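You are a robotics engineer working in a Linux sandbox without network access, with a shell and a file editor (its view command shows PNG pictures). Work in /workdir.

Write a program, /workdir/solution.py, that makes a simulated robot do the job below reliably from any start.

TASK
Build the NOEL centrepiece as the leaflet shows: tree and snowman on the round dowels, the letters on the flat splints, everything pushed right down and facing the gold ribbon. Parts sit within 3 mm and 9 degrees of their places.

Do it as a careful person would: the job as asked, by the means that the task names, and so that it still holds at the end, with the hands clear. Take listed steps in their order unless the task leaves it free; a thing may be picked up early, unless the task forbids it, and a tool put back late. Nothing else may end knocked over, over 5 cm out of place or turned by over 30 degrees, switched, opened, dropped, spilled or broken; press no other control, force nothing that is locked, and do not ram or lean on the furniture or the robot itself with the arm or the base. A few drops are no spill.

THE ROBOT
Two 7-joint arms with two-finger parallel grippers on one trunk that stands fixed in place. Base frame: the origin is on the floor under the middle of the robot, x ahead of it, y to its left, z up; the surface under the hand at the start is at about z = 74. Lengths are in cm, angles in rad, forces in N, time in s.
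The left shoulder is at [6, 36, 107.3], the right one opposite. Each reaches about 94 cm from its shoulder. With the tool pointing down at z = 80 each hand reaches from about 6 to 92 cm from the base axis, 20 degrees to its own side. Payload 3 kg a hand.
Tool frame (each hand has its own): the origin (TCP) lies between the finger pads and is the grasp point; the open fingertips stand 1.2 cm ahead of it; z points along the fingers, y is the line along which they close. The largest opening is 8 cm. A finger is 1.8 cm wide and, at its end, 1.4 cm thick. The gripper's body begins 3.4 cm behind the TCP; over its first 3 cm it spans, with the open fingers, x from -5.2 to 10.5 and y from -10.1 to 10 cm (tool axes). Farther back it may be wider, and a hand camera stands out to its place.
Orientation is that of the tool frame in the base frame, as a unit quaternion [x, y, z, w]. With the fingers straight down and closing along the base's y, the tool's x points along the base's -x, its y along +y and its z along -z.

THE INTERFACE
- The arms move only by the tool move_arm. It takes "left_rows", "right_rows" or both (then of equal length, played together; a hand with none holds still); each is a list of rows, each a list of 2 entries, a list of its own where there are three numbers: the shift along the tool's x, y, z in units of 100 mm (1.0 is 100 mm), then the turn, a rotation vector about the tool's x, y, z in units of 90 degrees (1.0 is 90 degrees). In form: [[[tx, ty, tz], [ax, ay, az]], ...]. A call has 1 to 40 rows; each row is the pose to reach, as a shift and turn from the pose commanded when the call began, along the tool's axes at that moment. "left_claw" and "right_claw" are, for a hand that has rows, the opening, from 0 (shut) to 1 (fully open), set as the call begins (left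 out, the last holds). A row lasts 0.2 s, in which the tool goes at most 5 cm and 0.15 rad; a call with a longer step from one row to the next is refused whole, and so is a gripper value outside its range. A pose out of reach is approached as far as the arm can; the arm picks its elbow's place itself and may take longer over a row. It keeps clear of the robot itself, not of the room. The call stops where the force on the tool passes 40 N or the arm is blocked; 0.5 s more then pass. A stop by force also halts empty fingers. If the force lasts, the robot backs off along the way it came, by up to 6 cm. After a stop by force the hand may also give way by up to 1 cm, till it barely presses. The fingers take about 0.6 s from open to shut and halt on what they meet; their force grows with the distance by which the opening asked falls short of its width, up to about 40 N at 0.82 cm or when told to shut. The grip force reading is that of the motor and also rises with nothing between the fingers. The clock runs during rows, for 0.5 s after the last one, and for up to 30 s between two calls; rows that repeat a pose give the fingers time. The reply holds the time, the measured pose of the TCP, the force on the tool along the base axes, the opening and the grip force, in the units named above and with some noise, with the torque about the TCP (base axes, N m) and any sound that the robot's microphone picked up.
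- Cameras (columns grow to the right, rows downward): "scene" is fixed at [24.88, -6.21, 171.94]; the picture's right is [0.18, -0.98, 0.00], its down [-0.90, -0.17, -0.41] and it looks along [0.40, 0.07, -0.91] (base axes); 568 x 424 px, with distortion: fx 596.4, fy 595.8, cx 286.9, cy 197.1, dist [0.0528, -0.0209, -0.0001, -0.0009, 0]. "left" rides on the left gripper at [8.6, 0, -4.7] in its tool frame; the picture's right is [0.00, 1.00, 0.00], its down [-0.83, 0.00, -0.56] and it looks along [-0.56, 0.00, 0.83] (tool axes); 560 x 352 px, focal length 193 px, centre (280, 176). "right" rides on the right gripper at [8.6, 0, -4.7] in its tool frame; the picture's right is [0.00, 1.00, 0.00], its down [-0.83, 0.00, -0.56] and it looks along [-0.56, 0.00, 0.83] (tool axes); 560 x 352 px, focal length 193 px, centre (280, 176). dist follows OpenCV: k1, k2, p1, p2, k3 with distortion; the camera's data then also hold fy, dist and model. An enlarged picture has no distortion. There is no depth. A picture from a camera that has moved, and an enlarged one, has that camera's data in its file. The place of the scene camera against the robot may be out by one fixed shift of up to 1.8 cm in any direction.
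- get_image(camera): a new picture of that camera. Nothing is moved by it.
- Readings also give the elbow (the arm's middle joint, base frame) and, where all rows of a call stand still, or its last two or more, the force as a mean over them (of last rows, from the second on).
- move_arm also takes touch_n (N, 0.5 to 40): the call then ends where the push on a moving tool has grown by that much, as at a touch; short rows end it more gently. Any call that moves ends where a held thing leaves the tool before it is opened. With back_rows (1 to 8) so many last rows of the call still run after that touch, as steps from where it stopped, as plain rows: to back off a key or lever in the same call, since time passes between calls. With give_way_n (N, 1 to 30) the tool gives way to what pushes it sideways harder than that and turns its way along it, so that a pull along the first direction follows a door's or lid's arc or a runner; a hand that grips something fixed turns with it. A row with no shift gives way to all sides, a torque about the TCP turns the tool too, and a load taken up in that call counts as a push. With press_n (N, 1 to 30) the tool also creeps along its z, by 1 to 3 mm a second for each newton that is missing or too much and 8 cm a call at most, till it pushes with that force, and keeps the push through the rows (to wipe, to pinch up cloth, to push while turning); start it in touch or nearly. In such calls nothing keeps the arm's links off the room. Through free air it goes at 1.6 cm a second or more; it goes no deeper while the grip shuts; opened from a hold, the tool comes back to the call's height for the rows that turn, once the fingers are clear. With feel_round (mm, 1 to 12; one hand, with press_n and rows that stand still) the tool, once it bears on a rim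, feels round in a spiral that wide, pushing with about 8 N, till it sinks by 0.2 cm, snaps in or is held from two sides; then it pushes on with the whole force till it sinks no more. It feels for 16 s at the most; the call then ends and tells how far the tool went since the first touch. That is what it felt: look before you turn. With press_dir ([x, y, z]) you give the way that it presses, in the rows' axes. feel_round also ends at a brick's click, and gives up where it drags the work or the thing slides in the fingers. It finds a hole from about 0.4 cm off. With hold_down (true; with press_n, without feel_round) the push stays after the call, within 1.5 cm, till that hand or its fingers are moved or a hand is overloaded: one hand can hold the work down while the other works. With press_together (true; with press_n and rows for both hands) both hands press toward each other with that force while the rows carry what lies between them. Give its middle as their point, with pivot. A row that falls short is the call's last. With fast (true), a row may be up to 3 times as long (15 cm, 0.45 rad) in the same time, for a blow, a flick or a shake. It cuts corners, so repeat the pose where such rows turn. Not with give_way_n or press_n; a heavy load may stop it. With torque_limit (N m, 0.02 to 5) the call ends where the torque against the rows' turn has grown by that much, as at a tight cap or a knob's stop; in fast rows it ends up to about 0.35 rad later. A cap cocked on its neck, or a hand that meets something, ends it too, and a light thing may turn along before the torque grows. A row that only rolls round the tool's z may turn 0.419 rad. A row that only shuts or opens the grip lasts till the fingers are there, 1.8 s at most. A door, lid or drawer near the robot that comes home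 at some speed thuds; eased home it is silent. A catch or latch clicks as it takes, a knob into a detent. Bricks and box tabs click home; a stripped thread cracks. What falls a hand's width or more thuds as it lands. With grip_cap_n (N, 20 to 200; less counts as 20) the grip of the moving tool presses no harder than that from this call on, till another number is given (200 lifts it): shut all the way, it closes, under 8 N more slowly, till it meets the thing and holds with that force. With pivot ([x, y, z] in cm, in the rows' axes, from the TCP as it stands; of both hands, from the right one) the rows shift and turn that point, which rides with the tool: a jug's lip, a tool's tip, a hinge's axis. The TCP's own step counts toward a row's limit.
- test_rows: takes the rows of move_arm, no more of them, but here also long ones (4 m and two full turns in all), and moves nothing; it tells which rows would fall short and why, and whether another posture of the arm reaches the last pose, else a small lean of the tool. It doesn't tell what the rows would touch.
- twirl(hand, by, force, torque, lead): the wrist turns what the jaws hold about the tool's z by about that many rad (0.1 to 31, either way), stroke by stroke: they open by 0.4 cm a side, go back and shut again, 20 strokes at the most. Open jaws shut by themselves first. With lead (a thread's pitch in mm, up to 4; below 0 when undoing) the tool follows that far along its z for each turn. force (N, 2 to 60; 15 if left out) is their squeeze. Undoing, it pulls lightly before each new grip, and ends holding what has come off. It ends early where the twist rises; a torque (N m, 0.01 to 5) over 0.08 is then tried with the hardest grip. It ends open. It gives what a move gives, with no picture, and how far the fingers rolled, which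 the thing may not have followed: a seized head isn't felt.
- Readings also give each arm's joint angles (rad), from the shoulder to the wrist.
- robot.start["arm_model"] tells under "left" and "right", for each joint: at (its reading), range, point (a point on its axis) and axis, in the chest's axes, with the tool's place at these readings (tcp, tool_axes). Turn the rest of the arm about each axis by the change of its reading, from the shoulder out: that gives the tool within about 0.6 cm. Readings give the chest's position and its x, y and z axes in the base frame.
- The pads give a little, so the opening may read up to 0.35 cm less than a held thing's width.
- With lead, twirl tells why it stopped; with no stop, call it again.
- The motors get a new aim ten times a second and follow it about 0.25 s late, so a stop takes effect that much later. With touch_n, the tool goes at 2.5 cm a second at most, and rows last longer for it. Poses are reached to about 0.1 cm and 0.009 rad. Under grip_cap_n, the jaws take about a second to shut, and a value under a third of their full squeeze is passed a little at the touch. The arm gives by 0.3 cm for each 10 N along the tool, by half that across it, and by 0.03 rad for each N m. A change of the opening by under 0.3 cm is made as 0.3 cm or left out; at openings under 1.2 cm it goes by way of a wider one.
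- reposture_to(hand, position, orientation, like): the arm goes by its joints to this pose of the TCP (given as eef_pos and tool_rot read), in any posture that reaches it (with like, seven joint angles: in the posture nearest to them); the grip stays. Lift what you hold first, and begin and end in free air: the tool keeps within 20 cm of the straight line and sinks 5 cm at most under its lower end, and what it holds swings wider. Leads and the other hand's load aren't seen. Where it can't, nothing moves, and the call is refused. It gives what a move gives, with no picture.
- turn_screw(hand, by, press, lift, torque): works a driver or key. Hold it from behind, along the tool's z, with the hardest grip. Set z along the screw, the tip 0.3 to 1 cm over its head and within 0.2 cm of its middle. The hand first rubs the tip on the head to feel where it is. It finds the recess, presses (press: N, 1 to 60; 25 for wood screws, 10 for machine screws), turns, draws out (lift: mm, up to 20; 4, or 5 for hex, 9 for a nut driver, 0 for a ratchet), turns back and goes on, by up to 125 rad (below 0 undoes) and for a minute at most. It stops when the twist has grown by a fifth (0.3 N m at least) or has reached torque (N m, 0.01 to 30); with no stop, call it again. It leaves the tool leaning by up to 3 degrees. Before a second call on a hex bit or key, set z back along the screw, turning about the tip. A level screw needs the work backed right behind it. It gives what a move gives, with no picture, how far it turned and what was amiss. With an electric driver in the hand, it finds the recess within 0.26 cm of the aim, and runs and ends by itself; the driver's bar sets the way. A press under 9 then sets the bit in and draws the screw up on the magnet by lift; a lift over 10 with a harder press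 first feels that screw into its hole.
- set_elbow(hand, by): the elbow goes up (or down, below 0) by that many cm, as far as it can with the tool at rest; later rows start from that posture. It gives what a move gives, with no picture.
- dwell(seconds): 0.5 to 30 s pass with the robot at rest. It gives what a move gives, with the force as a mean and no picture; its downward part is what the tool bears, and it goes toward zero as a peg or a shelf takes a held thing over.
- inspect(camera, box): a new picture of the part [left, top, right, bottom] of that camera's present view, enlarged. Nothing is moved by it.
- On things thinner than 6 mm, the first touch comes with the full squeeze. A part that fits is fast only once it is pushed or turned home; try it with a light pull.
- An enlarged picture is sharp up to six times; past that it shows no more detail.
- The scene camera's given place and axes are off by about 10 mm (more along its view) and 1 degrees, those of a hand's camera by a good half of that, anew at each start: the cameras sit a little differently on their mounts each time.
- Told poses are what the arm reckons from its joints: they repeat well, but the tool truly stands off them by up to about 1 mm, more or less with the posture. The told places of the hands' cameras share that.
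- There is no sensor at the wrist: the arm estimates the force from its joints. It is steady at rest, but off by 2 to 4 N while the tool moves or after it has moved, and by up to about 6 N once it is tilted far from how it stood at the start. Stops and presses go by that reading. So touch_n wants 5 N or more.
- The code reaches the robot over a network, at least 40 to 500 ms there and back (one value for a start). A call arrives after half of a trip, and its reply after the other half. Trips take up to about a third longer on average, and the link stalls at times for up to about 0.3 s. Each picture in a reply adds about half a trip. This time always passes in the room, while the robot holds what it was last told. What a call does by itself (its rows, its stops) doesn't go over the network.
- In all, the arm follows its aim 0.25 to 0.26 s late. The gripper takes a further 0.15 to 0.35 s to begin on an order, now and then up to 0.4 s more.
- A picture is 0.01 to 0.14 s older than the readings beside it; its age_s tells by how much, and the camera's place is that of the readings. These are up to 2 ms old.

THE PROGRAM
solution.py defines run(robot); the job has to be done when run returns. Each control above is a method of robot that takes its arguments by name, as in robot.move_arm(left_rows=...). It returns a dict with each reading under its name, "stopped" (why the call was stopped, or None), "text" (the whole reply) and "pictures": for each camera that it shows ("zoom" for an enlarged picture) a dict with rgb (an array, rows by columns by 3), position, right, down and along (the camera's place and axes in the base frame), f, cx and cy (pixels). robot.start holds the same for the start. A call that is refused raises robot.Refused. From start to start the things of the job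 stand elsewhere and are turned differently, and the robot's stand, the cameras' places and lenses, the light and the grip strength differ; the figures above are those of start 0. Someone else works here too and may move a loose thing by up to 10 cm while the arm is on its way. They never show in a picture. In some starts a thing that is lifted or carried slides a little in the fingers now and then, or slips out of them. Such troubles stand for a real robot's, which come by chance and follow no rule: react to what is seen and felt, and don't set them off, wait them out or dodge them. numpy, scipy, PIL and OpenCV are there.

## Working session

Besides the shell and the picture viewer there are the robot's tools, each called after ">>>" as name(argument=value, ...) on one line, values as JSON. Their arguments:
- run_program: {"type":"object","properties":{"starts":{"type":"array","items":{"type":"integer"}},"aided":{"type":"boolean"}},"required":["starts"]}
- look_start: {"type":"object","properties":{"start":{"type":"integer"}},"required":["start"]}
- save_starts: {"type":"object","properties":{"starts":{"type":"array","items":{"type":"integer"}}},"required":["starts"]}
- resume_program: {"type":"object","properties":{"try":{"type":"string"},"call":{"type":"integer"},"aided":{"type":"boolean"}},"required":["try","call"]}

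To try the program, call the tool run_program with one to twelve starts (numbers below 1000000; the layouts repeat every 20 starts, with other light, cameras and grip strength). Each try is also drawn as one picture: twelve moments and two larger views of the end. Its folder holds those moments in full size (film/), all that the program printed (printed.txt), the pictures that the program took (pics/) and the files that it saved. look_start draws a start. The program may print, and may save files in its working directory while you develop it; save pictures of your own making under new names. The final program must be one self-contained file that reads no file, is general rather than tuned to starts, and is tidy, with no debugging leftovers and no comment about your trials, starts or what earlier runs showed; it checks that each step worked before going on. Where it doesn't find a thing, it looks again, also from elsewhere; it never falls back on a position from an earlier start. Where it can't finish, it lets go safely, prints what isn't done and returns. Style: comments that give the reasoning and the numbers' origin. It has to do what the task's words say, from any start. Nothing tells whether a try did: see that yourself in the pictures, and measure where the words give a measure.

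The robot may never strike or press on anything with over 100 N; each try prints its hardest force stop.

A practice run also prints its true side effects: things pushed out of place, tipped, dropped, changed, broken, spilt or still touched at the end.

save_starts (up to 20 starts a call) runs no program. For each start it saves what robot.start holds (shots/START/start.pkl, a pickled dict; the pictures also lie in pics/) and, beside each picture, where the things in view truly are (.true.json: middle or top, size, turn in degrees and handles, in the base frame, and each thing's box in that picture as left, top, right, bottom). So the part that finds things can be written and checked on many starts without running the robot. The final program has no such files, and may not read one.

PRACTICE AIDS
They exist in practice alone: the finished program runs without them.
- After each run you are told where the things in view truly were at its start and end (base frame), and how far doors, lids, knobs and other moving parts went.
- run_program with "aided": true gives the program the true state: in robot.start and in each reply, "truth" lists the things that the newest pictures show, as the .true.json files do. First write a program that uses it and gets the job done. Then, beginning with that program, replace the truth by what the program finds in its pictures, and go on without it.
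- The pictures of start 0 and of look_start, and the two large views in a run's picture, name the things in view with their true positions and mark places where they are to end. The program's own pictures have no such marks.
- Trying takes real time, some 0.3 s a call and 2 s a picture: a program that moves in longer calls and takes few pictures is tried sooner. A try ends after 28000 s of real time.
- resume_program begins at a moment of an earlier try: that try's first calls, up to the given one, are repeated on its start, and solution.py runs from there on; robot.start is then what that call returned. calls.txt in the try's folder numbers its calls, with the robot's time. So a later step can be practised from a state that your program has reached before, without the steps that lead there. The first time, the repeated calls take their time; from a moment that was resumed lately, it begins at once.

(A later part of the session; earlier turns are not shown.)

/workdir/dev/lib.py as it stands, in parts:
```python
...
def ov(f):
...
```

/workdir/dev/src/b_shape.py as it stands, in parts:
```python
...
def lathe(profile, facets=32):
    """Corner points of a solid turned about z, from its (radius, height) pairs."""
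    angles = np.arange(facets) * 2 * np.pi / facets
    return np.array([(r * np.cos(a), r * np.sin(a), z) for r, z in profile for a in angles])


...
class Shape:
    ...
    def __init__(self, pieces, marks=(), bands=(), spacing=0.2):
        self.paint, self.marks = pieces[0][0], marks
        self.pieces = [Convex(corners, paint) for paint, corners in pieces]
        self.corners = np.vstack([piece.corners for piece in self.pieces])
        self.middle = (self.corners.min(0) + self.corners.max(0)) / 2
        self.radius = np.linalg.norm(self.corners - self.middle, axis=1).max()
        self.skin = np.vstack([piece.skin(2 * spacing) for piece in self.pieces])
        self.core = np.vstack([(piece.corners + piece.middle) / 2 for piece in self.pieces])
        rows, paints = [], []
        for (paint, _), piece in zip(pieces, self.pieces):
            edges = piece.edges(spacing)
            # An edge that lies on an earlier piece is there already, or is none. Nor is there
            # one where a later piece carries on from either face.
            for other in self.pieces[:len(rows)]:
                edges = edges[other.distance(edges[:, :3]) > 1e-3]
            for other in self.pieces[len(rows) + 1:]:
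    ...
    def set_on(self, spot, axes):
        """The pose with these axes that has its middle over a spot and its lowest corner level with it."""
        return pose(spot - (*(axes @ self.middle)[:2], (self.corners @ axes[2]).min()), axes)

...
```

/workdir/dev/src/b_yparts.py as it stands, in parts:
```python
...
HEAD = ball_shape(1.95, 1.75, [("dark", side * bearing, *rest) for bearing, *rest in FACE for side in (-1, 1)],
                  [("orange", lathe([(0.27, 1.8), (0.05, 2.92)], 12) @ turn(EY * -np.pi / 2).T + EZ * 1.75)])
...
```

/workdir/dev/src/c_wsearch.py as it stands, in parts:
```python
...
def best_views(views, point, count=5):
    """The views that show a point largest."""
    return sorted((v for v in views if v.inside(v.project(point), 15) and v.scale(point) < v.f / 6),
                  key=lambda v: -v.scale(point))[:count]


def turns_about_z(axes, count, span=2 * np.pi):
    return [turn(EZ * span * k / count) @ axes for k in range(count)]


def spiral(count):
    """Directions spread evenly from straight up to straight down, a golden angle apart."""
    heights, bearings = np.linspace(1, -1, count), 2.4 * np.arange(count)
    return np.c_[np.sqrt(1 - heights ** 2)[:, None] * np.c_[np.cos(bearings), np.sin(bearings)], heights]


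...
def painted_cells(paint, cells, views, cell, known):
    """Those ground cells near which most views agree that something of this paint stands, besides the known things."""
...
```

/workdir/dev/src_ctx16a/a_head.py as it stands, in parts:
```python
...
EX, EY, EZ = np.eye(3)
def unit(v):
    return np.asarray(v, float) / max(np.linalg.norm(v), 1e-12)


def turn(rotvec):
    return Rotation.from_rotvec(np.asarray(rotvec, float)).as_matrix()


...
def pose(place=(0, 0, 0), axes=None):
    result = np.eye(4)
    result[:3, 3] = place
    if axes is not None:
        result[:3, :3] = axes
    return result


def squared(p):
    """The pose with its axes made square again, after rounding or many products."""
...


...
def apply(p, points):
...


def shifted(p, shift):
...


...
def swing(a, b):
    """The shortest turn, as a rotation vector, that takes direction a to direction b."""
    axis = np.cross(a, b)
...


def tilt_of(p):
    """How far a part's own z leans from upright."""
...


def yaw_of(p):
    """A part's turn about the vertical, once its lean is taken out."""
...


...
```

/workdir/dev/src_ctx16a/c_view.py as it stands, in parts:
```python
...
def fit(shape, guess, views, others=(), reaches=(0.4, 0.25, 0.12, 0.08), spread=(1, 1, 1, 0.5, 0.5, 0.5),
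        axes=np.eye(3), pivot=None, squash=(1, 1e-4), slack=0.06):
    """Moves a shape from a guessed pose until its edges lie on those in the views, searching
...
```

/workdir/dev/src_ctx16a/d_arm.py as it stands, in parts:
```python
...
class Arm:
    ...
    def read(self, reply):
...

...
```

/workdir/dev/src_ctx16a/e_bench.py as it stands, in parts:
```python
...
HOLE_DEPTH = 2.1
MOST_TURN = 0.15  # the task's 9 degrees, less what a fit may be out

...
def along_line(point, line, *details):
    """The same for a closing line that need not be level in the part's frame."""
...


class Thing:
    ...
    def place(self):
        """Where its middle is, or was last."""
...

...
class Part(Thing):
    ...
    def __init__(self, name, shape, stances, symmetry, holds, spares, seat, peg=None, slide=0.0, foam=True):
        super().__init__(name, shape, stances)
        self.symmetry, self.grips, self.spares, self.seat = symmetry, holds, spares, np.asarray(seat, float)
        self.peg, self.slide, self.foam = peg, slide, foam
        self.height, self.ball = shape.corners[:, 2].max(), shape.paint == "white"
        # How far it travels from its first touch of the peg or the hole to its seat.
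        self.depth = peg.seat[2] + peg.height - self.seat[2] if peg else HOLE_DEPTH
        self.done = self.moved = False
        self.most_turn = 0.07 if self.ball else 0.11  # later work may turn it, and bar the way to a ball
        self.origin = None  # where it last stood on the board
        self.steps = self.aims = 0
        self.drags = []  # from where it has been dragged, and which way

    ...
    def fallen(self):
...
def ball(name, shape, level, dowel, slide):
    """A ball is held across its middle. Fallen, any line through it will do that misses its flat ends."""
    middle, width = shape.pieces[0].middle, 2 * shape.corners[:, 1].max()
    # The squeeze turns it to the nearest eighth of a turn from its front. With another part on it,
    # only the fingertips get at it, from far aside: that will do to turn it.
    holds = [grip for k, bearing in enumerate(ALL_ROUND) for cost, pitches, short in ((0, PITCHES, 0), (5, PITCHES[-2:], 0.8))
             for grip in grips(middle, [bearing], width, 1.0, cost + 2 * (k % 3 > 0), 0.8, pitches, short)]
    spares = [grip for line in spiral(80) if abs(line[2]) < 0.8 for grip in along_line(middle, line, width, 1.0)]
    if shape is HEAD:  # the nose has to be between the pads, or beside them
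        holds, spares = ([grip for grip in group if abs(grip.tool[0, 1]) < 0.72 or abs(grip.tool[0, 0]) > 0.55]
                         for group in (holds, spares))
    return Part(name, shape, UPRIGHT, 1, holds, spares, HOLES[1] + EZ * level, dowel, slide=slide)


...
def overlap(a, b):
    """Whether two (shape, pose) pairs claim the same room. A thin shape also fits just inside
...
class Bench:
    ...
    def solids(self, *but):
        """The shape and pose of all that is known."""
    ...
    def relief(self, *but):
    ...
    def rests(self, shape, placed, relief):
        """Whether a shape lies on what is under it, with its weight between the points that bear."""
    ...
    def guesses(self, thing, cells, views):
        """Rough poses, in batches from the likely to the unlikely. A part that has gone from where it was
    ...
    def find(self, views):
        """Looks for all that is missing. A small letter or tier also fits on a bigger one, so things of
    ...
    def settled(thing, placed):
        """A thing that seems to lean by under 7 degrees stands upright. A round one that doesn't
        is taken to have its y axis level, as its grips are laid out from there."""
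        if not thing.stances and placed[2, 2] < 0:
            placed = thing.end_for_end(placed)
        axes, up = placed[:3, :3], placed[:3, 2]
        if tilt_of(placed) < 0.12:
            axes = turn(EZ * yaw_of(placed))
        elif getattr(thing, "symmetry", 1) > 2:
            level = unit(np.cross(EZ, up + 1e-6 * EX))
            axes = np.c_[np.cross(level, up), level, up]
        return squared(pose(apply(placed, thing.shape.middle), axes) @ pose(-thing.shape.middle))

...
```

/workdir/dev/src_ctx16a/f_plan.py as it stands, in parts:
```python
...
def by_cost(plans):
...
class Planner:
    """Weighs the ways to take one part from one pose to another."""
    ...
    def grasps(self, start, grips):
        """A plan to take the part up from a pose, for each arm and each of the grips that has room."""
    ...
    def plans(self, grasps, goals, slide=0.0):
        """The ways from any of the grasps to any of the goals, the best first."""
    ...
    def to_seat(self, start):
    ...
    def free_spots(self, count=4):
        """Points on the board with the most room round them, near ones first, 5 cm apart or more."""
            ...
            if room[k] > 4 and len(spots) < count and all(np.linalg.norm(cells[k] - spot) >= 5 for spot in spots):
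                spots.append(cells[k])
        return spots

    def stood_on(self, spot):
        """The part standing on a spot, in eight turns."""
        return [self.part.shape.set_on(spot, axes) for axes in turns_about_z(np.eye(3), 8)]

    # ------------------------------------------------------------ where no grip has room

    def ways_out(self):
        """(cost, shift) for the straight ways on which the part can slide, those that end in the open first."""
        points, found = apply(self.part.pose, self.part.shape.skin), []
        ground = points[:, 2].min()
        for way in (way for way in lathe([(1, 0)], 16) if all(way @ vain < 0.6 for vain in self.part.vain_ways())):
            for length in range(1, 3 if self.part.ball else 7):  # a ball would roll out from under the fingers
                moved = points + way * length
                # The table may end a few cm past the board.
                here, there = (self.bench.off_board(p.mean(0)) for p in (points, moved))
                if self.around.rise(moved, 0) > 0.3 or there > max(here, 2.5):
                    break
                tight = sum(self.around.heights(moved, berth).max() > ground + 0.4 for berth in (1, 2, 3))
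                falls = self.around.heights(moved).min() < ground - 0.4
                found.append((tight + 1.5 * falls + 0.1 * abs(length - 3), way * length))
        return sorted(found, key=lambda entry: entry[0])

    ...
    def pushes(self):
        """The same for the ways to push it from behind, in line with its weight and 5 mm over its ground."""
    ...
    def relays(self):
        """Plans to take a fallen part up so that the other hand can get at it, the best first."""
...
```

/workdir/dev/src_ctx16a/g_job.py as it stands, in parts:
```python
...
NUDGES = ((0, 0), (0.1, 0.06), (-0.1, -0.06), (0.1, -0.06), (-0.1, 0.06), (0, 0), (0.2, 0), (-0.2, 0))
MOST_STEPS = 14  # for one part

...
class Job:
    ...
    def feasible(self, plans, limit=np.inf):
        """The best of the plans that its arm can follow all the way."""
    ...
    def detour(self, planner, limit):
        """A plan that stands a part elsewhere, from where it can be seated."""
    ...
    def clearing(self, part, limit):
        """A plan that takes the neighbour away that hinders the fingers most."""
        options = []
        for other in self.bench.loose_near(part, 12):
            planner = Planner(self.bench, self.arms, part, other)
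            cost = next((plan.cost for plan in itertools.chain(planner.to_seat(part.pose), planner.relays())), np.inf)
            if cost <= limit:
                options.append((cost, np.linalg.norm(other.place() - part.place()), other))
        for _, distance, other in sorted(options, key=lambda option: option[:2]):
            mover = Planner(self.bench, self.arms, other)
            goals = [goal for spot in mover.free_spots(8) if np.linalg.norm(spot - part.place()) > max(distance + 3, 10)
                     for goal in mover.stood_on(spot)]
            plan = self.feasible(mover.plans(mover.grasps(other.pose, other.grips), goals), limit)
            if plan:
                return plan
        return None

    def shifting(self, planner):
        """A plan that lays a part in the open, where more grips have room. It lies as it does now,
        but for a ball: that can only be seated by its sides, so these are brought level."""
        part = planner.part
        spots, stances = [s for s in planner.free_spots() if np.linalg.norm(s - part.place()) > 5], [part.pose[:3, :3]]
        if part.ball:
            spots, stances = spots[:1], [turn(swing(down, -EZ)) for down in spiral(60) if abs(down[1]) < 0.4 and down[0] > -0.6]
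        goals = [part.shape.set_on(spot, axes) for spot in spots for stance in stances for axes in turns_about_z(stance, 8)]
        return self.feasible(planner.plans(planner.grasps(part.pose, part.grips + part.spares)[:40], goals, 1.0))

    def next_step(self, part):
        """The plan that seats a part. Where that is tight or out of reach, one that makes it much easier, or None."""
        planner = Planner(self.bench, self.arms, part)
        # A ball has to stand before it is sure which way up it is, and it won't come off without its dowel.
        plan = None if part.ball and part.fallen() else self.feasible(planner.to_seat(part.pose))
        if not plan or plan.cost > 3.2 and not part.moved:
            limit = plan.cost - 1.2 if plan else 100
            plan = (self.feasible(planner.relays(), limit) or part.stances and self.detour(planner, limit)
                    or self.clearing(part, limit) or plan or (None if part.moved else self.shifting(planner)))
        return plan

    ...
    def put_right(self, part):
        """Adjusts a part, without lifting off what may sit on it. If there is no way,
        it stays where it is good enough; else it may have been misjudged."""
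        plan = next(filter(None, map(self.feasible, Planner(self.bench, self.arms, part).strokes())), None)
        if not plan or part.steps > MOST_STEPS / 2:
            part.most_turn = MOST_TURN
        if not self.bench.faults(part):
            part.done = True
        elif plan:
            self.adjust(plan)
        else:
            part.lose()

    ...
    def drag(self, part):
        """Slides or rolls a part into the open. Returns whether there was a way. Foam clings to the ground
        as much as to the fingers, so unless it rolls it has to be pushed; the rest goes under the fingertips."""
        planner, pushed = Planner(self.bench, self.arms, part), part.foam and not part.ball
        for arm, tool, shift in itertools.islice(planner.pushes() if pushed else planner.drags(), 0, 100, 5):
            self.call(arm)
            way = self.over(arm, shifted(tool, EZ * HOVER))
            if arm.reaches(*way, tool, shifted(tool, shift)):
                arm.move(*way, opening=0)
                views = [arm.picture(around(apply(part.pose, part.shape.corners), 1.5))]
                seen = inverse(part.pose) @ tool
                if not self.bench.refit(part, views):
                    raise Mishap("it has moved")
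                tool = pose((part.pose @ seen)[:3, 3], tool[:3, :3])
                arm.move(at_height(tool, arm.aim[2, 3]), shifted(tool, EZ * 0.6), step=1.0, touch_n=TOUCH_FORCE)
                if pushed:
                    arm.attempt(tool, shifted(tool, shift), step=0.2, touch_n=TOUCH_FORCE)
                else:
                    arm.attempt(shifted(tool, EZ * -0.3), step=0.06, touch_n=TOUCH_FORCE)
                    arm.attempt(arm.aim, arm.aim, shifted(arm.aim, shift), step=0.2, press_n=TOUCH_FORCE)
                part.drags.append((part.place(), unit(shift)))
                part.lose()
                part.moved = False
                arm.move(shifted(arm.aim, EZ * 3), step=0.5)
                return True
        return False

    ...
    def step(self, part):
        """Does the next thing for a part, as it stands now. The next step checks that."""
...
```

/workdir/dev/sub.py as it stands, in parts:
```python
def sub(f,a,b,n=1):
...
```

View /tmp/m.png

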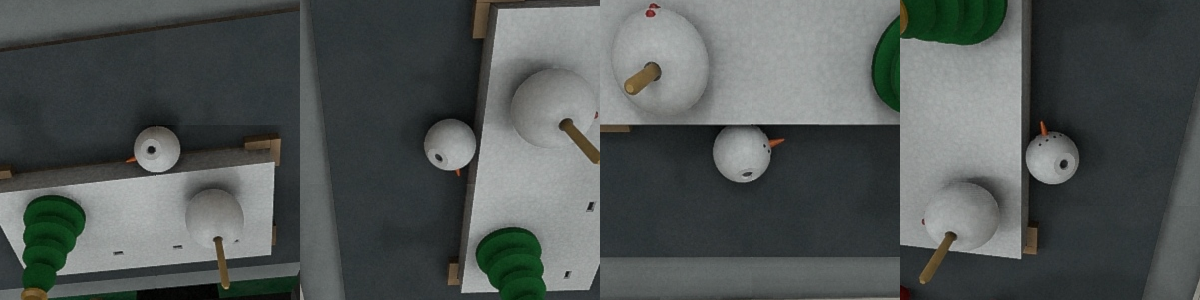

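```bash
cd /workdir/dev; cat > t1.py <<'E'
exec(open('/workdir/dev/lib.py').read())
d=ov('/workdir/runs/060_start117/ov/130_find.pkl'); b=d['bench']; views=d['views']; t=b.parts[8]; t.last_place=np.array([54,-2,77.])
ground = b.cells((-18, -50), (32, 50), b.CELL)
cells=painted_cells('white',ground,views,b.CELL,b.solids())
print(len(cells), cells[np.linalg.norm(cells[:,:2]-(53.9,-2.5),axis=1)<1][:3])
for batch in b.guesses(t,cells,views):
    for g in batch:
        ch=best_views(views,apply(g,t.shape.middle))
        p,sc,seen=b.fit(t,g,ch,spread=(0.5, 0.5, 0.5, 0.2, 0.2, 0.2))
        print(apply(g,t.shape.middle),apply(p,t.shape.pieces[0].middle),round(sc,2),round(seen),b.rests(t.shape,p,b.relief()),[overlap((t.shape,p),s) for s in b.solids()].count(True),np.degrees(yaw_of(p)))
E
python3 t1.py
```

```text
54685 [[53.054 -2.925 74.836]
 [53.054 -2.625 74.836]
 [53.054 -2.325 74.836]]
[53.654 -3.225 76.586] [54.057 -3.081 76.775] 0.8 65 False 1 5.618349435947842
[70.751  3.084 75.686] [71.27   3.161 75.789] 0.28 83 True 1 3.2981182995397837
[70.446 13.583 75.686] [71.008 13.737 75.491] 0.28 85 True 1 -1.7007488163077862
[70.743 18.084 75.686] [71.161 18.066 75.79 ] 0.28 67 True 1 3.621456889491098
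[39.244 16.568 76.586] [39.831 16.479 76.58 ] 0.22 31 True 0 0.507048245761936
[47.956 -6.528 79.386] [48.123 -6.719 79.105] 0.52 11 True 2 -0.18806426077248237
```

```bash
cd /workdir/dev; cat src/a_head.py | sed -n 1,86p; cat sub.py; python3 stat_ball2.py 54 | cut -c1-600
```

```text
"""Builds the NOEL centrepiece in the leaflet's order."""
import contextlib
import copy
import itertools
from collections import namedtuple

import cv2
import numpy as np
from scipy import linalg, ndimage
from scipy.optimize import least_squares
from scipy.spatial import ConvexHull, KDTree
from scipy.spatial.transform import Rotation

# ---------------------------------------------------------------- geometry
# Lengths are in cm. A pose is a 4 x 4 matrix.

EX, EY, EZ = np.eye(3)


def unit(v):
    return np.asarray(v, float) / max(np.linalg.norm(v), 1e-12)


def turn(rotvec):
    return Rotation.from_rotvec(np.asarray(rotvec, float)).as_matrix()


def rotvec_of(matrix):
    return Rotation.from_matrix(matrix[:3, :3]).as_rotvec()


def pose(place=(0, 0, 0), axes=None):
    result = np.eye(4)
    result[:3, 3] = place
    if axes is not None:
        result[:3, :3] = axes
    return result


def squared(p):
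    """The pose with its axes made square again, after rounding or many products."""
    return pose(p[:3, 3], turn(rotvec_of(p)))


def inverse(p):
    return pose(-p[:3, :3].T @ p[:3, 3], p[:3, :3].T)


def apply(p, points):
    return np.asarray(points, float) @ p[:3, :3].T + p[:3, 3]


def shifted(p, shift):
    return pose(p[:3, 3] + np.asarray(shift, float), p[:3, :3])


def at_height(p, z):
    return shifted(p, EZ * (z - p[2, 3]))


def wrap(angle):
    return (angle + np.pi) % (2 * np.pi) - np.pi


def swing(a, b):
    """The shortest turn, as a rotation vector, that takes direction a to direction b."""
    axis = np.cross(a, b)
    if np.linalg.norm(axis) < 1e-9:
        axis = np.cross(a, EX if abs(a[0]) < 0.9 else EY) * 1e-9
    return unit(axis) * np.arctan2(np.linalg.norm(axis), np.dot(a, b))


def tilt_of(p):
    """How far a part's own z leans from upright."""
    return np.arccos(np.clip(p[2, 2], -1, 1))


def yaw_of(p):
    """A part's turn about the vertical, once its lean is taken out."""
    upright = turn(swing(p[:3, 2], EZ)) @ p[:3, :3]
    return np.arctan2(upright[1, 0], upright[0, 0])


def gap(a, b):
    """The distance and the angle between two poses."""
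    return np.linalg.norm(a[:3, 3] - b[:3, 3]), np.linalg.norm(rotvec_of(a[:3, :3] @ b[:3, :3].T))
def sub(f,a,b,n=1):
    f='/workdir/dev/'+f
    s=open(f).read(); assert a in s,(f,a); assert n!=1 or s.count(a)==1,('many',f,a); open(f,'w').write(s.replace(a,b))
('body', 0) 11 96:0,o6.4,3.7|3.2 x-0.14  94:0,o6.4,1.2 x0.02  96:0,o6.4,1.6 x-0.18  101:12,o6.4,0.9 x-0.09  102:12,o6.4,1.2 x0.03  104:0,o6.4,0.7 x-0.  97:0,o6.4,1.5 x0.06  106:0,o6.4,1.5 x0.02  107:0,o6.4,1.5 x-0.41  108:12,o6.4,1.5 x-0.03  116:0,o6.4,1.3 x-0.
('body', 45) 19 89:0,o6.4,1.9 x-0.01  90:11,o6.4,1.6 x0.1  91:12,o6.4,1.0 x-0.05  94:0,o6.4,1.7 x0.02  95:0,o6.4, !!  95:11,o6.4,2.3 x0.02  91:11,o6.4,1.7 x0.  94:0,o6.4, !!  95:0,o6.4,1.1 x-0.03  103:24,o6.4,1.7 x-0.04  99:0,o6.4,1.7 x-0.03  105:11,o6.4,1.3 x0.01  109:0,o6.4,1.9 x-0.11  109:11,o6.4,1.6 x-0.02  110:12,o6.4,1.0 x0.01  111:11,o6.4,1.8 x-0.01  114:0,o6.4,2.0 x0.01  115:0,o6.4,1.6 x0.04  119:0,o6.4,1.6 x0.07
('body', 90) 11 92:0,o6.4,1.4 x-0.01  93:0,o6.4,1.4 x0.06  92:0,o6.4,2.3 x-0.  93:12,o6.4,1.0 x0.01  100:0,o6.4,1.2 x0.01  98:0,o6.4,1.7 x0.15  112:0,o6.4,1.1 x0.  113:0,o6.4,1.6 x0.01  117:0,o6.4,0.9 x0.33  118:0,o6.4,3.4 x0.02  120:0,o6.4,3.8|3.4 x-0.44
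('head', 0) 15 89:0,o5.3,2.3 x-0.05  95:12,o5.3,2.5 x0.03  95:12,o5.3,2.0 x0.04  100:12,o5.3,3.1 x-0.01  101:36,o5.3,2.2 x0.04  102:12,o5.3,1.9 x-0.19  103:12,o5.3,2.2|3.1 x0.75  105:0,o5.3,4.8|5.9|5.6|5.5|5.0 x0.03  108:0,o5.3,3.7|4.4|3.1 x0.05  109:0,o5.3,3.3 x-0.06  110:12,o5.3,3.2 x-0.04  111:0,o5.3,3.8|2.7 x0.03  113:12,o5.3,2.0 x-0.04  115:12,o5.3,4.4|3.6|4.4|3.6|4.2 x0.11  120:12,o5.3,1.9 x0.04
('head', 30) 1 113:10,o5.3,2.5 x-0.06
('head', 45) 21 90:11,o5.3,1.9 x0.08  91:12,o5.3,2.3 x-0.  92:0,o5.3,4.4|5.1|3.5|5.4|4.6 x0.16  93:12,o5.3,3.0 x0.08  94:24,o5.3,1.9 x-0.23  96:0,o5.3,2.4 x-0.1  91:11,o4.7,2.0 x-0.09  92:0,o5.3,2.8 x-0.05  93:12,o5.3,2.9 x0.05  94:24,o5.3,2.5 x-0.18  96:0,o5.3,2.1 x0.04  104:11,o5.3,2.4 x0.01  97:0,o5.3,5.2|5.8|4.9|5.0|5.5 x0.06  99:0,o5.3,2.9 x-0.09  111:11,o4.7,0.0 !!  112:0,o5.3,1.5 x-0.24  114:24,o5.3,2.3 x-0.08  116:0,o5.3,3.2 x-0.02  117:0,o5.3,2.4|2.7 x0.5  119:0,o5.3,1.9 x0.63 !!  119:33,o5.3,3.0 x-0.02
('head', 60) 1 117:8,o5.3,3.1|2.9 x-0.71
('head', 135) 3 98:0,o5.3,3.4 x0.02  113:13,o5.3,2.1 x-0.02 !!  118:0,o5.3,2.2 x0.13
('head', 180) 2 106:0,o5.3,5.3|5.4|4.3|3.7|4.0 x0.03  119:13,o5.3,2.0 x0.28
```

```bash
cd /workdir/dev; for r in 058_start105 060_start115 054_start92 057_start97 058_start106 060_start119; do echo == $r; grep -A22 "PICK the head" ../runs/$r/log.txt | grep -v "test\|refit.*True" | head -16 | awk '{$2="";print}' | sed 's/ F \[.*//; s/ q \[.*//' | cut -c1-150; done
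```

```text
== 058_start105
571  PICK the head right cost 0.73 w 3.9 open 5.3 at [-0. -0. 1.8] from [ 53.8 -35.3 76.7] yaw 129 to [43.4 -7.2 82.1] yaw 0 lean [ 0. -0.] rise 0.00
584  close 2.90 True 3.06 4.8
585  hand w 3.06 N 4.8 rel [0.03 0.01 0.05] [-0. -0.2 -0. ] [77] sc 0.93 seen 20 n 1 z 77.00
596  close 3.05 True 3.26 5.9
597  hand w 3.26 N 5.9 rel [0.05 0.01 0.06] [-0. -0.1 0.1] [79] sc 0.92 seen 19 n 1 z 77.00
607  close 3.20 True 3.33 5.6
608  hand w 3.33 N 5.6 rel [0.05 0.01 0.07] [ 0. -0.2 0.1] [81] sc 0.92 seen 20 n 1 z 77.00
618  close 3.35 True 3.49 5.5
619  hand w 3.49 N 5.5 rel [0.04 0.01 0.08] [ 0. -0.2 0.1] [83] sc 0.92 seen 19 n 1 z 77.01
629  close 3.50 True 3.66 5.0
630  hand w 3.66 N 5.0 rel [0.04 0.01 0.08] [-0. -0.2 0. ] [85] sc 0.90 seen 19 n 1 z 77.01
633  hand w 3.66 N 5.0 rel [0.04 0.01 0.08] [-0. -0.3 -0. ] [86] sc 0.93 seen 19 n 1 z 79.93
642  sight [ 0.05 -0.03 0.02] [87] sc 0.97 seen 21 d [ 0.02 -0.07 0.02] r [-0. -0.1 0.9] n1
645  hand w 3.6 N 3.0 rel [0.04 0.01 0.51] [-0. 0. 0.] [88] sc 0.81 seen 21 n 2 z 92.58
647  hand w 3.6 N 3.6 rel [0.05 0.01 0.5 ] [ 0.1 -0.1 0. ] [89] sc 0.86 seen 20 n 1 z 90.18
651  hand w 3.6 N 3.3 rel [0.04 0.01 0.51] [ 0.1 -0.1 0. ] [90] sc 0.87 seen 21 n 3 z 88.41
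== 060_start115
614  PICK the head right cost 0.84 w 3.9 open 5.3 at [-0. -0. 1.8] from [ 51.7 -41.4 76.6] yaw 123 to [ 48.4 -12.3 82.1] yaw -0 lean [ -0. -12.] rise 
627  close 2.90 True 2.97 4.4
628  hand w 2.97 N 4.4 rel [0.11 0.03 0.06] [ 0.1 -0.1 0.1] [83] sc 0.80 seen 17 n 1 z 76.98
639  close 3.05 True 3.16 3.6
640  hand w 3.16 N 3.6 rel [0.38 0.03 0.06] [ 0. -0.5 0.2] [85] sc 0.85 seen 18 n 1 z 77.00
646  STOP row 4 (right hand): the held thing left the tool [] [51.69, -41.43, 76.98] [0.1, 2.1, 0.0]
651  close 3.20 True 3.27 4.4
652  hand w 3.27 N 4.4 rel [0.12 0.03 0.1 ] [ 0. -0.2 -0.1] [87] sc 0.86 seen 18 n 1 z 77.02
662  close 3.35 True 3.46 3.6
663  hand w 3.46 N 3.6 rel [0.18 0.03 0.08] [ 0. -0.3 0.1] [89] sc 0.84 seen 18 n 1 z 77.02
674  close 3.50 True 3.59 4.2
675  hand w 3.59 N 4.2 rel [0.1 0.03 0.05] [ 0. -0.1 0.1] [91] sc 0.86 seen 17 n 1 z 77.02
678  hand w 3.59 N 4.6 rel [0.08 0.03 0.06] [ 0. -0.3 0.1] [92] sc 0.96 seen 17 n 1 z 79.98
687  sight [ 0.04 -0.02 0.05] [93] sc 0.96 seen 17 d [ 0.15 -0.14 0.04] r [1.4 0.9 0.7] n1
690  hand w 3.54 N 3.0 rel [0.16 0.03 0.56] [ 0.1 -0.3 0.1] [94] sc 0.84 seen 18 n 2 z 92.60
692  hand w 3.54 N 3.7 rel [0.21 0.03 0.68] [ 0.1 -0.2 -0.1] [95] sc 0.81 seen 19 n 1 z 90.30
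== 054_start92
583  PICK the head right cost 0.89 w 3.9 open 5.3 at [-0. -0. 1.8] from [ 51. -30.9 76.7] yaw 56 to [53.3 -2.3 82.1] yaw 45 lean [ 0. -0.] rise 0.00
600  close 2.90 True 3.06 4.4
601  hand w 3.06 N 4.4 rel [ 0.16 0.02 -0.03] [ 0.5 -0.2 -1.2] [80] sc 0.94 seen 16 n 1 z 76.94
612  close 3.05 True 3.23 5.1
613  hand w 3.23 N 5.1 rel [ 0.03 0.02 -0. ] [ 0.5 -0.1 -1.1] [82] sc 0.93 seen 16 n 1 z 76.98
623  close 3.20 True 3.3 3.5
624  hand w 3.3 N 3.5 rel [0.03 0.02 0.02] [ 0.5 -0.1 -1.1] [84] sc 0.93 seen 16 n 1 z 76.99
634  close 3.35 True 3.52 5.4
635  hand w 3.52 N 5.4 rel [0.03 0.02 0.02] [ 0.5 -0. -1.2] [86] sc 0.91 seen 16 n 1 z 76.99
645  close 3.50 True 3.65 4.6
646  hand w 3.65 N 4.6 rel [0.03 0.02 0.03] [ 0.5 -0.1 -1.1] [88] sc 0.95 seen 16 n 1 z 77.00
649  hand w 3.65 N 5.2 rel [0.02 0.02 0.04] [ 0.5 0. -1.2] [89] sc 0.92 seen 16 n 1 z 79.95
658  sight [0.12 0.02 0.1 ] [90] sc 0.96 seen 17 d [ 0.04 -0. 0.06] r [ 0.1 0.2 -0.3] n1
661  hand w 3.65 N 4.5 rel [0.02 0.02 0.05] [ 0.4 -0.1 -1. ] [91] sc 0.89 seen 16 n 1 z 92.55
663  hand w 3.65 N 4.9 rel [0.01 0.02 0.05] [ 0.4 -0.1 -1. ] [92] sc 0.94 seen 16 n 1 z 89.79
667  hand w 3.65 N 5.2 rel [0.04 0.02 0.04] [ 0.5 -0. -1. ] [93] sc 0.89 seen 16 n 3 z 88.13
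== 057_start97
599  PICK the head right cost 0.91 w 3.9 open 5.3 at [-0. -0. 1.8] from [ 58.6 -24.5 76.6] yaw 45 to [48.3 -7.2 82.1] yaw 45 lean [ 0. -0.] rise 0.00
612  close 2.90 True 3.02 5.2
613  hand w 3.02 N 5.2 rel [0.06 0.02 0.03] [ 0.5 0.1 -0.9] [77] sc 0.74 seen 13 n 1 z 77.00
623  close 3.05 True 3.23 5.8
624  hand w 3.23 N 5.8 rel [0.05 0.02 0.03] [ 0.5 0.2 -1. ] [79] sc 0.64 seen 12 n 78 z 76.99
634  close 3.20 True 3.35 4.9
635  hand w 3.35 N 4.9 rel [0.06 0.01 0.03] [ 0.5 0.1 -1. ] [81] sc 0.69 seen 13 n 78 z 77.00
645  close 3.35 True 3.48 5.0
646  hand w 3.48 N 5.0 rel [0.09 0.01 0.03] [ 0.4 0.1 -0.9] [83] sc 0.63 seen 13 n 78 z 77.00
656  close 3.50 True 3.65 5.5
657  hand w 3.65 N 5.5 rel [0.08 0.01 0.04] [ 0.5 0.1 -1. ] [85] sc 0.65 seen 13 n 78 z 77.01
660  hand w 3.62 N 4.8 rel [0.05 0.01 0.09] [ 0.5 -0.2 -0.9] [86] sc 0.93 seen 12 n 1 z 79.99
669  sight [0.05 0.09 0.09] [87] sc 0.97 seen 15 d [-0.04 -0.02 0.04] r [-0.2 0.1 0. ] n1
672  hand w 3.6 N 3.4 rel [0.05 0.01 0.21] [ 0.5 -0.2 -0.8] [88] sc 0.90 seen 13 n 1 z 92.47
674  hand w 3.6 N 3.5 rel [0.07 0.01 0.25] [ 0.4 -0.2 -0.7] [89] sc 0.89 seen 14 n 1 z 90.01
678  hand w 3.55 N 1.9 rel [0.08 0.01 0.36] [ 0.4 0.4 -0.7] [90] sc 0.89 seen 14 n 3 z 88.23
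== 058_start106
567  PICK the head right cost 2.05 w 3.9 open 5.3 at [-0. -0. 1.8] from [ 46.7 -36.7 76.6] yaw -23 to [ 48.4 -17.1 82.1] yaw -180 lean [ 0. -0.] rise 
580  close 2.90 True 3.01 5.3
581  hand w 3.01 N 5.3 rel [0.03 0.07 0.08] [0. 0.4 0.1] [77] sc 0.97 seen 11 n 1 z 76.96
592  close 3.05 True 3.19 5.4
593  hand w 3.19 N 5.4 rel [-0. 0.07 0.09] [0. 0.4 0. ] [79] sc 0.89 seen 11 n 1 z 76.97
604  close 3.20 True 3.32 4.3
605  hand w 3.32 N 4.3 rel [-0. 0.08 0. ] [0. 0.5 0.1] [81] sc 0.90 seen 13 n 1 z 76.87
611  STOP row 3 (right hand): the held thing left the tool [] [46.48, -36.31, 76.81] [-0.1, 0.2, 0.6]
616  close 3.35 True 3.43 3.7
617  hand w 3.43 N 3.7 rel [0.04 0.08 0. ] [0.1 0.4 0.2] [83] sc 0.90 seen 13 n 1 z 76.91
628  close 3.50 True 3.43 4.0
629  hand w 3.43 N 4.0 rel [-0.01 0.08 0.01] [-0. 0.2 0.2] [85] sc 0.89 seen 14 n 1 z 76.88
632  hand w 3.43 N 4.5 rel [-0.01 0.08 0.01] [0. 0.5 0.3] [86] sc 0.91 seen 14 n 1 z 79.89
641  sight [-0.1 -0.1 0.04] [87] sc 0.98 seen 21 d [-0.07 -0.11 -0.01] r [ 0.3 -0.3 0. ] n1
644  hand w 3.41 N 3.6 rel [0.05 0.07 0.51] [0.3 0.1 0.2] [88] sc 0.79 seen 16 n 1 z 92.54
646  hand w 3.41 N 3.9 rel [0.02 0.07 0.62] [0.2 0.1 0.4] [89] sc 0.81 seen 16 n 1 z 90.16
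== 060_start119
997  PICK the head right cost 0.89 w 3.9 open 5.3 at [-0. -0. 1.8] from [ 59.1 -34.6 76.7] yaw 168 to [43.5 -7.1 82.1] yaw 45 lean [ 0. -0.] rise 0.00
1006  STOP row 3 (right hand): the held thing left the tool [] [58.62, -34.26, 76.98] [0.6, 0.6, 0.1]
1015  close 2.90 True 2.96 1.9
1016  hand w 2.96 N 1.9 rel [0.63 0.03 0.2 ] [ 0.6 -8.3 -4.2] [110] sc 0.76 seen 21 n 1 z 77.03
1020  refit the head False [111] sc 0.19 seen 20 d [0.34 0.08 0.02] r [ 0.2 0.1 -3.7] n1
1020  MISHAP pick it has moved
1020  MISHAP pick it has moved
1020  MISHAP step it has moved
1050  find: missing [] found [('the head', [64.4, -35.1, 75.7], 0)] cpu 2
1062  study the head (array([ 64.4, -35.1, 75.8]), 'up', array([-0. , -0.03, -1. ]), 'yaw -53') [113] sc 0.88 seen 73 d [ 0.01 -0.02 0.09] r [ 1.7 -3.
1063  PICK the head right cost 0.55 w 3.9 open 5.3 at [-0. -0. 1.8] from [ 64.4 -35.1 75.8] yaw -179 to [ 64.7 -34.7 77.5] yaw -179 lean [ 5. -12.] ri
1077  close 2.90 True 2.95 2.0
1078  hand w 2.95 N 2.0 rel [0.28 0.09 0.14] [ 0. 3.3 -0.8] [116] sc 0.85 seen 16 n 1 z 76.11
1081  hand w 2.94 N 2.3 rel [0.23 0.08 0.16] [ 0.5 4.1 -1.4] [117] sc 0.75 seen 15 n 1 z 79.08
1084  hand w 2.95 N 2.1 rel [0.24 0.09 0.16] [-0. 0.4 0.3] [118] sc 0.86 seen 15 n 1 z 105.99
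1088  hand w 2.94 N 1.9 rel [0.25 0.08 0.16] [-0.2 4.5 -0.7] [119] sc 0.83 seen 15 n 1 z 104.92
```

```bash
cd /workdir/dev; cp -r src src_ctx17_before; cat > e.py <<'E'
from sub import sub
sub('src/b_shape.py',"self.core = np.vstack([(piece.corners + piece.middle) / 2 for piece in self.pieces])",
"self.core = np.vstack([(piece.corners + piece.middle) / 2 for piece in self.pieces if piece.paint == self.paint])")
sub('src/e_bench.py','''MOST_TURN = 0.15''','''# A ball rests, and is held, as if it had facets: between its flat ends five rings of eight.
FACET_TILTS = np.radians((39, 64, 90, 116, 141))
FACETS = lathe([(np.sin(tilt), -np.cos(tilt)) for tilt in FACET_TILTS], 8)
MOST_TURN = 0.15''')
sub('src/e_bench.py','''    """A ball is held across its middle. Fallen, any line through it will do that misses its flat ends."""''',
'''    """A ball is held across its middle. Fallen, any two opposite facets will do."""''')
sub('src/e_bench.py','''    spares = [grip for line in spiral(80) if abs(line[2]) < 0.8 for grip in along_line(middle, line, width, 1.0)]''',
'''    spares = [grip for line in FACETS for grip in along_line(middle, line, width, 1.0, 0.5 * abs(line[2]))]''')
sub('src/e_bench.py','''        """A thing that seems to lean by under 7 degrees stands upright. A round one that doesn't
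        is taken to have its y axis level, as its grips are laid out from there."""''',
'''        """A thing that seems to lean by under 7 degrees stands upright. A round one that doesn't is taken to
        have its y axis level, as its grips are laid out from there; a ball, the nearest line through two facets."""''')
sub('src/e_bench.py','''        elif getattr(thing, "symmetry", 1) > 2:
            level = unit(np.cross(EZ, up + 1e-6 * EX))
            axes = np.c_[np.cross(level, up), level, up]
''','''        elif getattr(thing, "symmetry", 1) > 2 or ball and abs(up[2]) < 0.9:
            level = unit(np.cross(EZ, up + 1e-6 * EX))
            choices = np.c_[np.cross(level, up), level, up] @ turns_about_z(np.eye(3), 8 if ball else 1)
            axes = choices[np.argmax(choices[:, :, 0] @ axes[:, 0])]
''')
sub('src/e_bench.py','''        axes, up = placed[:3, :3], placed[:3, 2]
        if tilt_of''','''        axes, up, ball = placed[:3, :3], placed[:3, 2], thing.shape.paint == "white"
        if tilt_of''')
sub('src/e_bench.py','''        return squared(pose(apply(placed, thing.shape.middle), axes) @ pose(-thing.shape.middle))''',
'''        pivot = thing.shape.pieces[0].middle if ball else thing.shape.middle
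        return squared(pose(apply(placed, pivot), axes) @ pose(-pivot))''')
sub('src/f_plan.py','''    # ------------------------------------------------------------ where no grip has room
''','''    def rolls(self):
        """Plans that lay a fallen ball on a facet in the open, the best first. The hand can tip it by about
        70 degrees at a time. It has to end nearer upright, unless this is the first time that it is moved."""
        part, spots, found = self.part, self.free_spots(2), []
        most = tilt_of(part.pose) - 0.2 if part.moved else np.pi
        # Pointing down by over 35 degrees, the nose would prop it up.
        downs = [down for down in FACETS if -down[2] > np.cos(most) and (part.shape is not HEAD or down[0] > -0.6)]
        for grasp in self.grasps(part.pose, part.spares):
            stances = [turn(swing(down, -EZ)) for down in downs if abs(down @ grasp.grip.tool[:3, 1]) < 0.15]
            goals = [shifted(part.shape.set_on(spot, axes), EZ * -0.1)  # a facet lies that much inside the sphere
                     for spot in spots for stance in stances for axes in turns_about_z(stance, 8)]
            found += [plan._replace(cost=plan.cost + 4 * tilt_of(plan.goal)) for plan in self.plans([grasp], goals)]
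        return by_cost(found)

    def rescues(self):
        """Plans for the first step with a fallen part that can't be stood up at once."""
        return self.rolls() if self.part.ball and self.part.fallen() else self.relays()

    # ------------------------------------------------------------ where no grip has room
''')
sub('src/f_plan.py','''            for length in range(1, 3 if self.part.ball else 7):  # a ball would roll out from under the fingers''','''            for length in range(1, 7):''')
sub('src/g_job.py','''itertools.chain(planner.to_seat(part.pose), planner.relays())''','''itertools.chain(planner.to_seat(part.pose), planner.rescues())''')
sub('src/g_job.py','''        """A plan that lays a part in the open, where more grips have room. It lies as it does now,
        but for a ball: that can only be seated by its sides, so these are brought level."""
        part = planner.part
        spots, stances = [s for s in planner.free_spots() if np.linalg.norm(s - part.place()) > 5], [part.pose[:3, :3]]
        if part.ball:
            spots, stances = spots[:1], [turn(swing(down, -EZ)) for down in spiral(60) if abs(down[1]) < 0.4 and down[0] > -0.6]
        goals = [part.shape.set_on(spot, axes) for spot in spots for stance in stances for axes in turns_about_z(stance, 8)]
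''','''        """A plan that lays a part in the open, where more grips have room, as it lies now."""
        part = planner.part
        spots = [spot for spot in planner.free_spots() if np.linalg.norm(spot - part.place()) > 5]
        goals = [part.shape.set_on(spot, axes) for spot in spots for axes in turns_about_z(part.pose[:3, :3], 8)]
''')
sub('src/g_job.py','''        plan = None if part.ball and part.fallen() else self.feasible(planner.to_seat(part.pose))
''','''        if part.ball and part.fallen():
            return self.detour(planner, 100) or self.feasible(planner.rolls())
        plan = self.feasible(planner.to_seat(part.pose))
''')
sub('src/g_job.py','''        """Slides or rolls a part into the open. Returns whether there was a way. Foam clings to the ground
        as much as to the fingers, so unless it rolls it has to be pushed; the rest goes under the fingertips."""
        planner, pushed = Planner(self.bench, self.arms, part), part.foam and not part.ball
''','''        """Slides a part into the open. Returns whether there was a way. Foam clings to the ground as much
        as to the fingers, so it has to be pushed; the rest goes under the fingertips."""
        planner, pushed = Planner(self.bench, self.arms, part), part.foam
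''')
sub('src/g_job.py','MOST_STEPS = 14  # for one part','MOST_STEPS = 20  # for one part: a ball may take four to be stood up, and roll off again')
sub('src/g_job.py','''        if not plan or part.steps > MOST_STEPS / 2:
''','''        part.adjustments += 1
        if not plan or part.adjustments > 5:
''')
sub('src/e_bench.py','self.steps = self.aims = 0','self.steps = self.aims = self.adjustments = 0')
E
python3 e.py; grep -n "spiral" src/*.py
cat > t2.py <<'E'
exec(open('/workdir/dev/lib.py').read())
import time
class A(Arm):
    def __init__(s,name): s.name=name; s.side=1 if name=='left' else -1; s.shoulder=np.array([6,36.*s.side,107.3])
arms=[A('left'),A('right')]
d=ov('/workdir/runs/060_start117/ov/130_find.pkl'); b=d['bench']; t=b.parts[8]; t.last_place=np.array([54,-2,77.])
b.find(d['views']); print(t.place(),np.degrees(tilt_of(t.pose)),-t.pose[:3,0])
P=Planner(b,arms,t); t0=time.time(); r=P.rolls(); print(len(r),time.time()-t0)
print([(a.name,tool[:3,3],sh) for a,tool,sh in itertools.islice(P.pushes(),0,15,5)])
for part in (b.parts[8],b.parts[7]):
  old=part.pose
  for down in [*FACETS[[0,1,2,3,4,8,9,10,11,12,16,17,18,19,24,25,26,27,32,33,34,35]],EZ][::1 if part.shape is HEAD else 5]:
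    if part.shape is HEAD and down[0]<-0.6: continue
    part.pose=shifted(part.shape.set_on(np.array([57,-30,74.84]),turn(EZ*1.0)@turn(swing(down,-EZ))),EZ*-0.1*(abs(down[2])<1)); part.moved=True
    out=[]; t0=time.time()
    for _ in range(5):
        P=Planner(b,arms,part); g=P.grasps(part.pose,part.grips+part.spares)
        up=P.plans(g,P.stood_on(P.free_spots()[0]))
        r=up or P.rolls()
        if not r: out.append('none'); break
        p=r[0]; out.append('%d(c%.1f l%d/%d)'%(np.degrees(tilt_of(p.goal)),p.cost-4*tilt_of(p.goal),*[np.degrees(np.arccos(-(x@p.grip.tool)[2,2])) for x in (p.start,p.goal)])); part.pose=p.goal
        if up: break
    print(part.name,'tilt %d nose %.1f'%(np.degrees(np.arccos(-down[2])),down[0]),out,'%.0fs'%(time.time()-t0),flush=True)
  part.pose=old
E
timeout 560 python3 t2.py
```

```text
src/c_wsearch.py:15:def spiral(count):
src/c_wsearch.py:110:        choices = np.vstack([turn(swing(EZ, up)) @ spins for up in ([EZ] if threaded else spiral(1600)[:800])])
src/e_bench.py:266:        yield search(shape, stances_on(spiral(80), shape, thing.symmetry), cells[near], views)
[53.905 -2.616 76.741] 139.96151911459734 [-0.292  0.956  0.   ]
0 0.5844907760620117
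[('right', array([54.039, -7.022, 76.755]), array([0. , 3.5, 0. ])), ('right', array([54.039, -7.022, 76.755]), array([0. , 2.5, 0. ])), ('left', array([54.039,  0.978, 76.491]), array([-0. , -2.5,  0. ]))]
the head tilt 39 nose 0.6 ['none'] 2s
the head tilt 39 nose 0.4 ['0(c2.2 l24/15)'] 1s
the head tilt 39 nose 0.0 ['none'] 1s
the head tilt 39 nose -0.4 ['0(c2.0 l6/45)'] 1s
the head tilt 64 nose 0.9 ['39(c2.3 l23/18)', '0(c2.6 l39/0)'] 3s
the head tilt 64 nose 0.6 ['0(c3.3 l33/30)'] 1s
the head tilt 64 nose 0.0 ['none'] 1s
the head tilt 90 nose 1.0 ['39(c2.9 l14/48)', '0(c1.3 l14/23)'] 3s
the head tilt 90 nose 0.7 ['39(c2.4 l29/20)', '0(c1.2 l24/15)'] 3s
the head tilt 90 nose 0.0 ['none'] 1s
the head tilt 116 nose 0.9 ['90(c1.8 l28/22)', '39(c2.2 l34/29)', 'none'] 5s
the head tilt 116 nose 0.6 ['39(c3.5 l26/50)', '0(c1.2 l23/15)'] 3s
the head tilt 116 nose 0.0 ['none'] 1s
the head tilt 141 nose 0.6 ['90(c2.2 l37/25)', '39(c2.4 l16/46)', '0(c1.4 l14/23)'] 4s
the head tilt 141 nose 0.4 ['90(c2.1 l35/14)', '39(c1.5 l29/20)', '0(c1.2 l24/15)'] 5s
the head tilt 141 nose 0.0 ['none'] 1s
the head tilt 141 nose -0.4 ['none'] 1s
the head tilt 180 nose 0.0 ['116(c2.3 l44/19)', '39(c2.7 l26/50)', '0(c1.2 l23/15)'] 5s
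the body tilt 39 nose 0.6 ['0(c3.2 l16/23)'] 1s
the body tilt 64 nose 0.9 ['39(c1.5 l23/18)', '0(c2.6 l39/0)'] 4s
the body tilt 90 nose 1.0 ['39(c2.9 l14/48)', '0(c1.3 l14/23)'] 4s
the body tilt 116 nose 0.6 ['39(c2.7 l26/50)', '0(c1.2 l24/15)'] 4s
the body tilt 141 nose 0.0 ['90(c2.4 l14/49)', '39(c1.9 l30/20)', '0(c3.4 l16/23)'] 6s
```

```bash
cd /workdir/dev; sed -i 's/np.array(\[57,-30,74.84\])/SP/; s/^for part in (b.parts\[8\],b.parts\[7\]):/SP=P.free_spots()[0]; print(SP)\nfor part in (b.parts[8],):/' t2.py; timeout 560 python3 t2.py
```

```text
[53.905 -2.616 76.741] 139.96151911459734 [-0.292  0.956  0.   ]
0 0.5297329425811768
[('right', array([54.039, -7.022, 76.755]), array([0. , 3.5, 0. ])), ('right', array([54.039, -7.022, 76.755]), array([0. , 2.5, 0. ])), ('left', array([54.039,  0.978, 76.491]), array([-0. , -2.5,  0. ]))]
[59.854 -3.022 74.836]
the head tilt 39 nose 0.6 ['0(c1.5 l9/29)'] 1s
the head tilt 39 nose 0.4 ['0(c2.6 l39/0)'] 1s
the head tilt 39 nose 0.0 ['none'] 1s
the head tilt 39 nose -0.4 ['0(c2.0 l23/15)'] 1s
the head tilt 64 nose 0.9 ['0(c3.9 l28/36)'] 1s
the head tilt 64 nose 0.6 ['39(c2.7 l33/8)', '0(c1.6 l27/12)'] 2s
the head tilt 64 nose 0.0 ['none'] 1s
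the head tilt 90 nose 1.0 ['39(c2.0 l14/36)', 'none'] 4s
the head tilt 90 nose 0.7 ['39(c4.1 l29/20)', 'none'] 3s
the head tilt 90 nose 0.0 ['none'] 1s
the head tilt 116 nose 0.9 ['64(c1.9 l26/25)', '39(c1.5 l18/6)', '0(c1.4 l14/23)'] 5s
the head tilt 116 nose 0.6 ['64(c3.1 l40/11)', '39(c1.9 l10/35)', '0(c1.5 l8/29)'] 4s
the head tilt 116 nose 0.0 ['90(c2.8 l27/22)', '39(c2.9 l29/20)', '0(c5.6 l9/36)'] 4s
the head tilt 141 nose 0.6 ['89(c1.7 l21/29)', '39(c2.6 l30/20)', 'none'] 5s/workdir/dev/t2.py:22: RuntimeWarning: invalid value encountered in arccos
  p=r[0]; out.append('%d(c%.1f l%d/%d)'%(np.degrees(tilt_of(p.goal)),p.cost-4*tilt_of(p.goal),*[np.degrees(np.arccos(-(x@p.grip.tool)[2,2])) for x in (p.start,p.goal)])); part.pose=p.goal
Traceback (most recent call last):
  File "/workdir/dev/t2.py", line 22, in <module>
    p=r[0]; out.append('%d(c%.1f l%d/%d)'%(np.degrees(tilt_of(p.goal)),p.cost-4*tilt_of(p.goal),*[np.degrees(np.arccos(-(x@p.grip.tool)[2,2])) for x in (p.start,p.goal)])); part.pose=p.goal
                       ~~~~~~~~~~~~~~~~~~^~~~~~~~~~~~~~~~~~~~~~~~~~~~~~~~~~~~~~~~~~~~~~~~~~~~~~~~~~~~~~~~~~~~~~~~~~~~~~~~~~~~~~~~~~~~~~~~~~~~~~~~~~~~~~~~~~~~~~~~~~~~~~~~~
ValueError: cannot convert float NaN to integer
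```

```bash
cd /workdir/dev; cat > e.py <<'E'
from sub import sub
sub('src/f_plan.py','''        part, spots, found = self.part, self.free_spots(2), []
        most = tilt_of(part.pose) - 0.2 if part.moved else np.pi
        # Pointing down by over 35 degrees, the nose would prop it up.
        downs = [down for down in FACETS if -down[2] > np.cos(most) and (part.shape is not HEAD or down[0] > -0.6)]
''','''        part, spots, found, nosed = self.part, self.free_spots(2), [], self.part.shape is HEAD

        def tipping(down):
            """What is left to do. A level nose is where a pad would have to be: that takes an extra step."""
            return np.arccos(np.clip(-down[2], -1, 1)) + 0.9 * (nosed and abs(down[0]) < 0.4 * abs(down[1]))

        most = tipping(-part.pose[2, :3]) - 0.2 if part.moved else np.inf
        # Pointing down by over 35 degrees, the nose would prop it up.
        downs = [down for down in FACETS if tipping(down) < most and not (nosed and down[0] < -0.6)]
''')
sub('src/f_plan.py','''plan.cost + 4 * tilt_of(plan.goal))''','''plan.cost + 4 * tipping(-plan.goal[2, :3]))''')
E
python3 e.py; sed -i 's/np.arccos(-(x@p.grip.tool)\[2,2\])/np.arccos(min(1,-(x@p.grip.tool)[2,2]))/' t2.py;  timeout 560 python3 t2.py
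```

```text
[53.905 -2.616 76.741] 139.96151911459734 [-0.292  0.956  0.   ]
0 0.524613618850708
[('right', array([54.039, -7.022, 76.755]), array([0. , 3.5, 0. ])), ('right', array([54.039, -7.022, 76.755]), array([0. , 2.5, 0. ])), ('left', array([54.039,  0.978, 76.491]), array([-0. , -2.5,  0. ]))]
[59.854 -3.022 74.836]
the head tilt 39 nose 0.6 ['0(c1.5 l9/29)'] 1s
the head tilt 39 nose 0.4 ['0(c2.6 l39/0)'] 1s
the head tilt 39 nose 0.0 ['39(c2.6 l12/26)', '0(c1.6 l27/12)'] 3s
the head tilt 39 nose -0.4 ['0(c2.0 l23/15)'] 1s
the head tilt 64 nose 0.9 ['0(c3.9 l28/36)'] 1s
the head tilt 64 nose 0.6 ['39(c2.7 l33/8)', '0(c1.6 l27/12)'] 2s
the head tilt 64 nose 0.0 ['64(c3.6 l12/39)', '39(c1.3 l3/20)', '0(c2.0 l14/23)'] 4s
the head tilt 90 nose 1.0 ['39(c2.0 l14/36)', 'none'] 4s
the head tilt 90 nose 0.7 ['39(c4.1 l29/20)', 'none'] 3s
the head tilt 90 nose 0.0 ['none'] 1s
the head tilt 116 nose 0.9 ['64(c1.9 l26/25)', '39(c1.5 l18/6)', '0(c1.4 l14/23)'] 5s
the head tilt 116 nose 0.6 ['64(c3.1 l40/11)', '39(c1.9 l10/35)', '0(c1.5 l8/29)'] 4s
the head tilt 116 nose 0.0 ['90(c2.8 l27/22)', '39(c2.9 l29/20)', '0(c5.6 l9/36)'] 4s
the head tilt 141 nose 0.6 ['89(c1.7 l21/29)', '39(c2.6 l30/20)', 'none'] 5s
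the head tilt 141 nose 0.4 ['90(c3.3 l35/14)', '64(c1.9 l0/25)', '39(c1.4 l18/6)', '0(c2.0 l14/23)'] 5s
the head tilt 141 nose 0.0 ['116(c3.6 l12/39)', '64(c3.0 l25/26)', '39(c1.9 l10/35)', '0(c1.5 l8/29)'] 6s
the head tilt 141 nose -0.4 ['none'] 1s
the head tilt 180 nose 0.0 ['141(c1.3 l15/23)', 'none'] 3s
```

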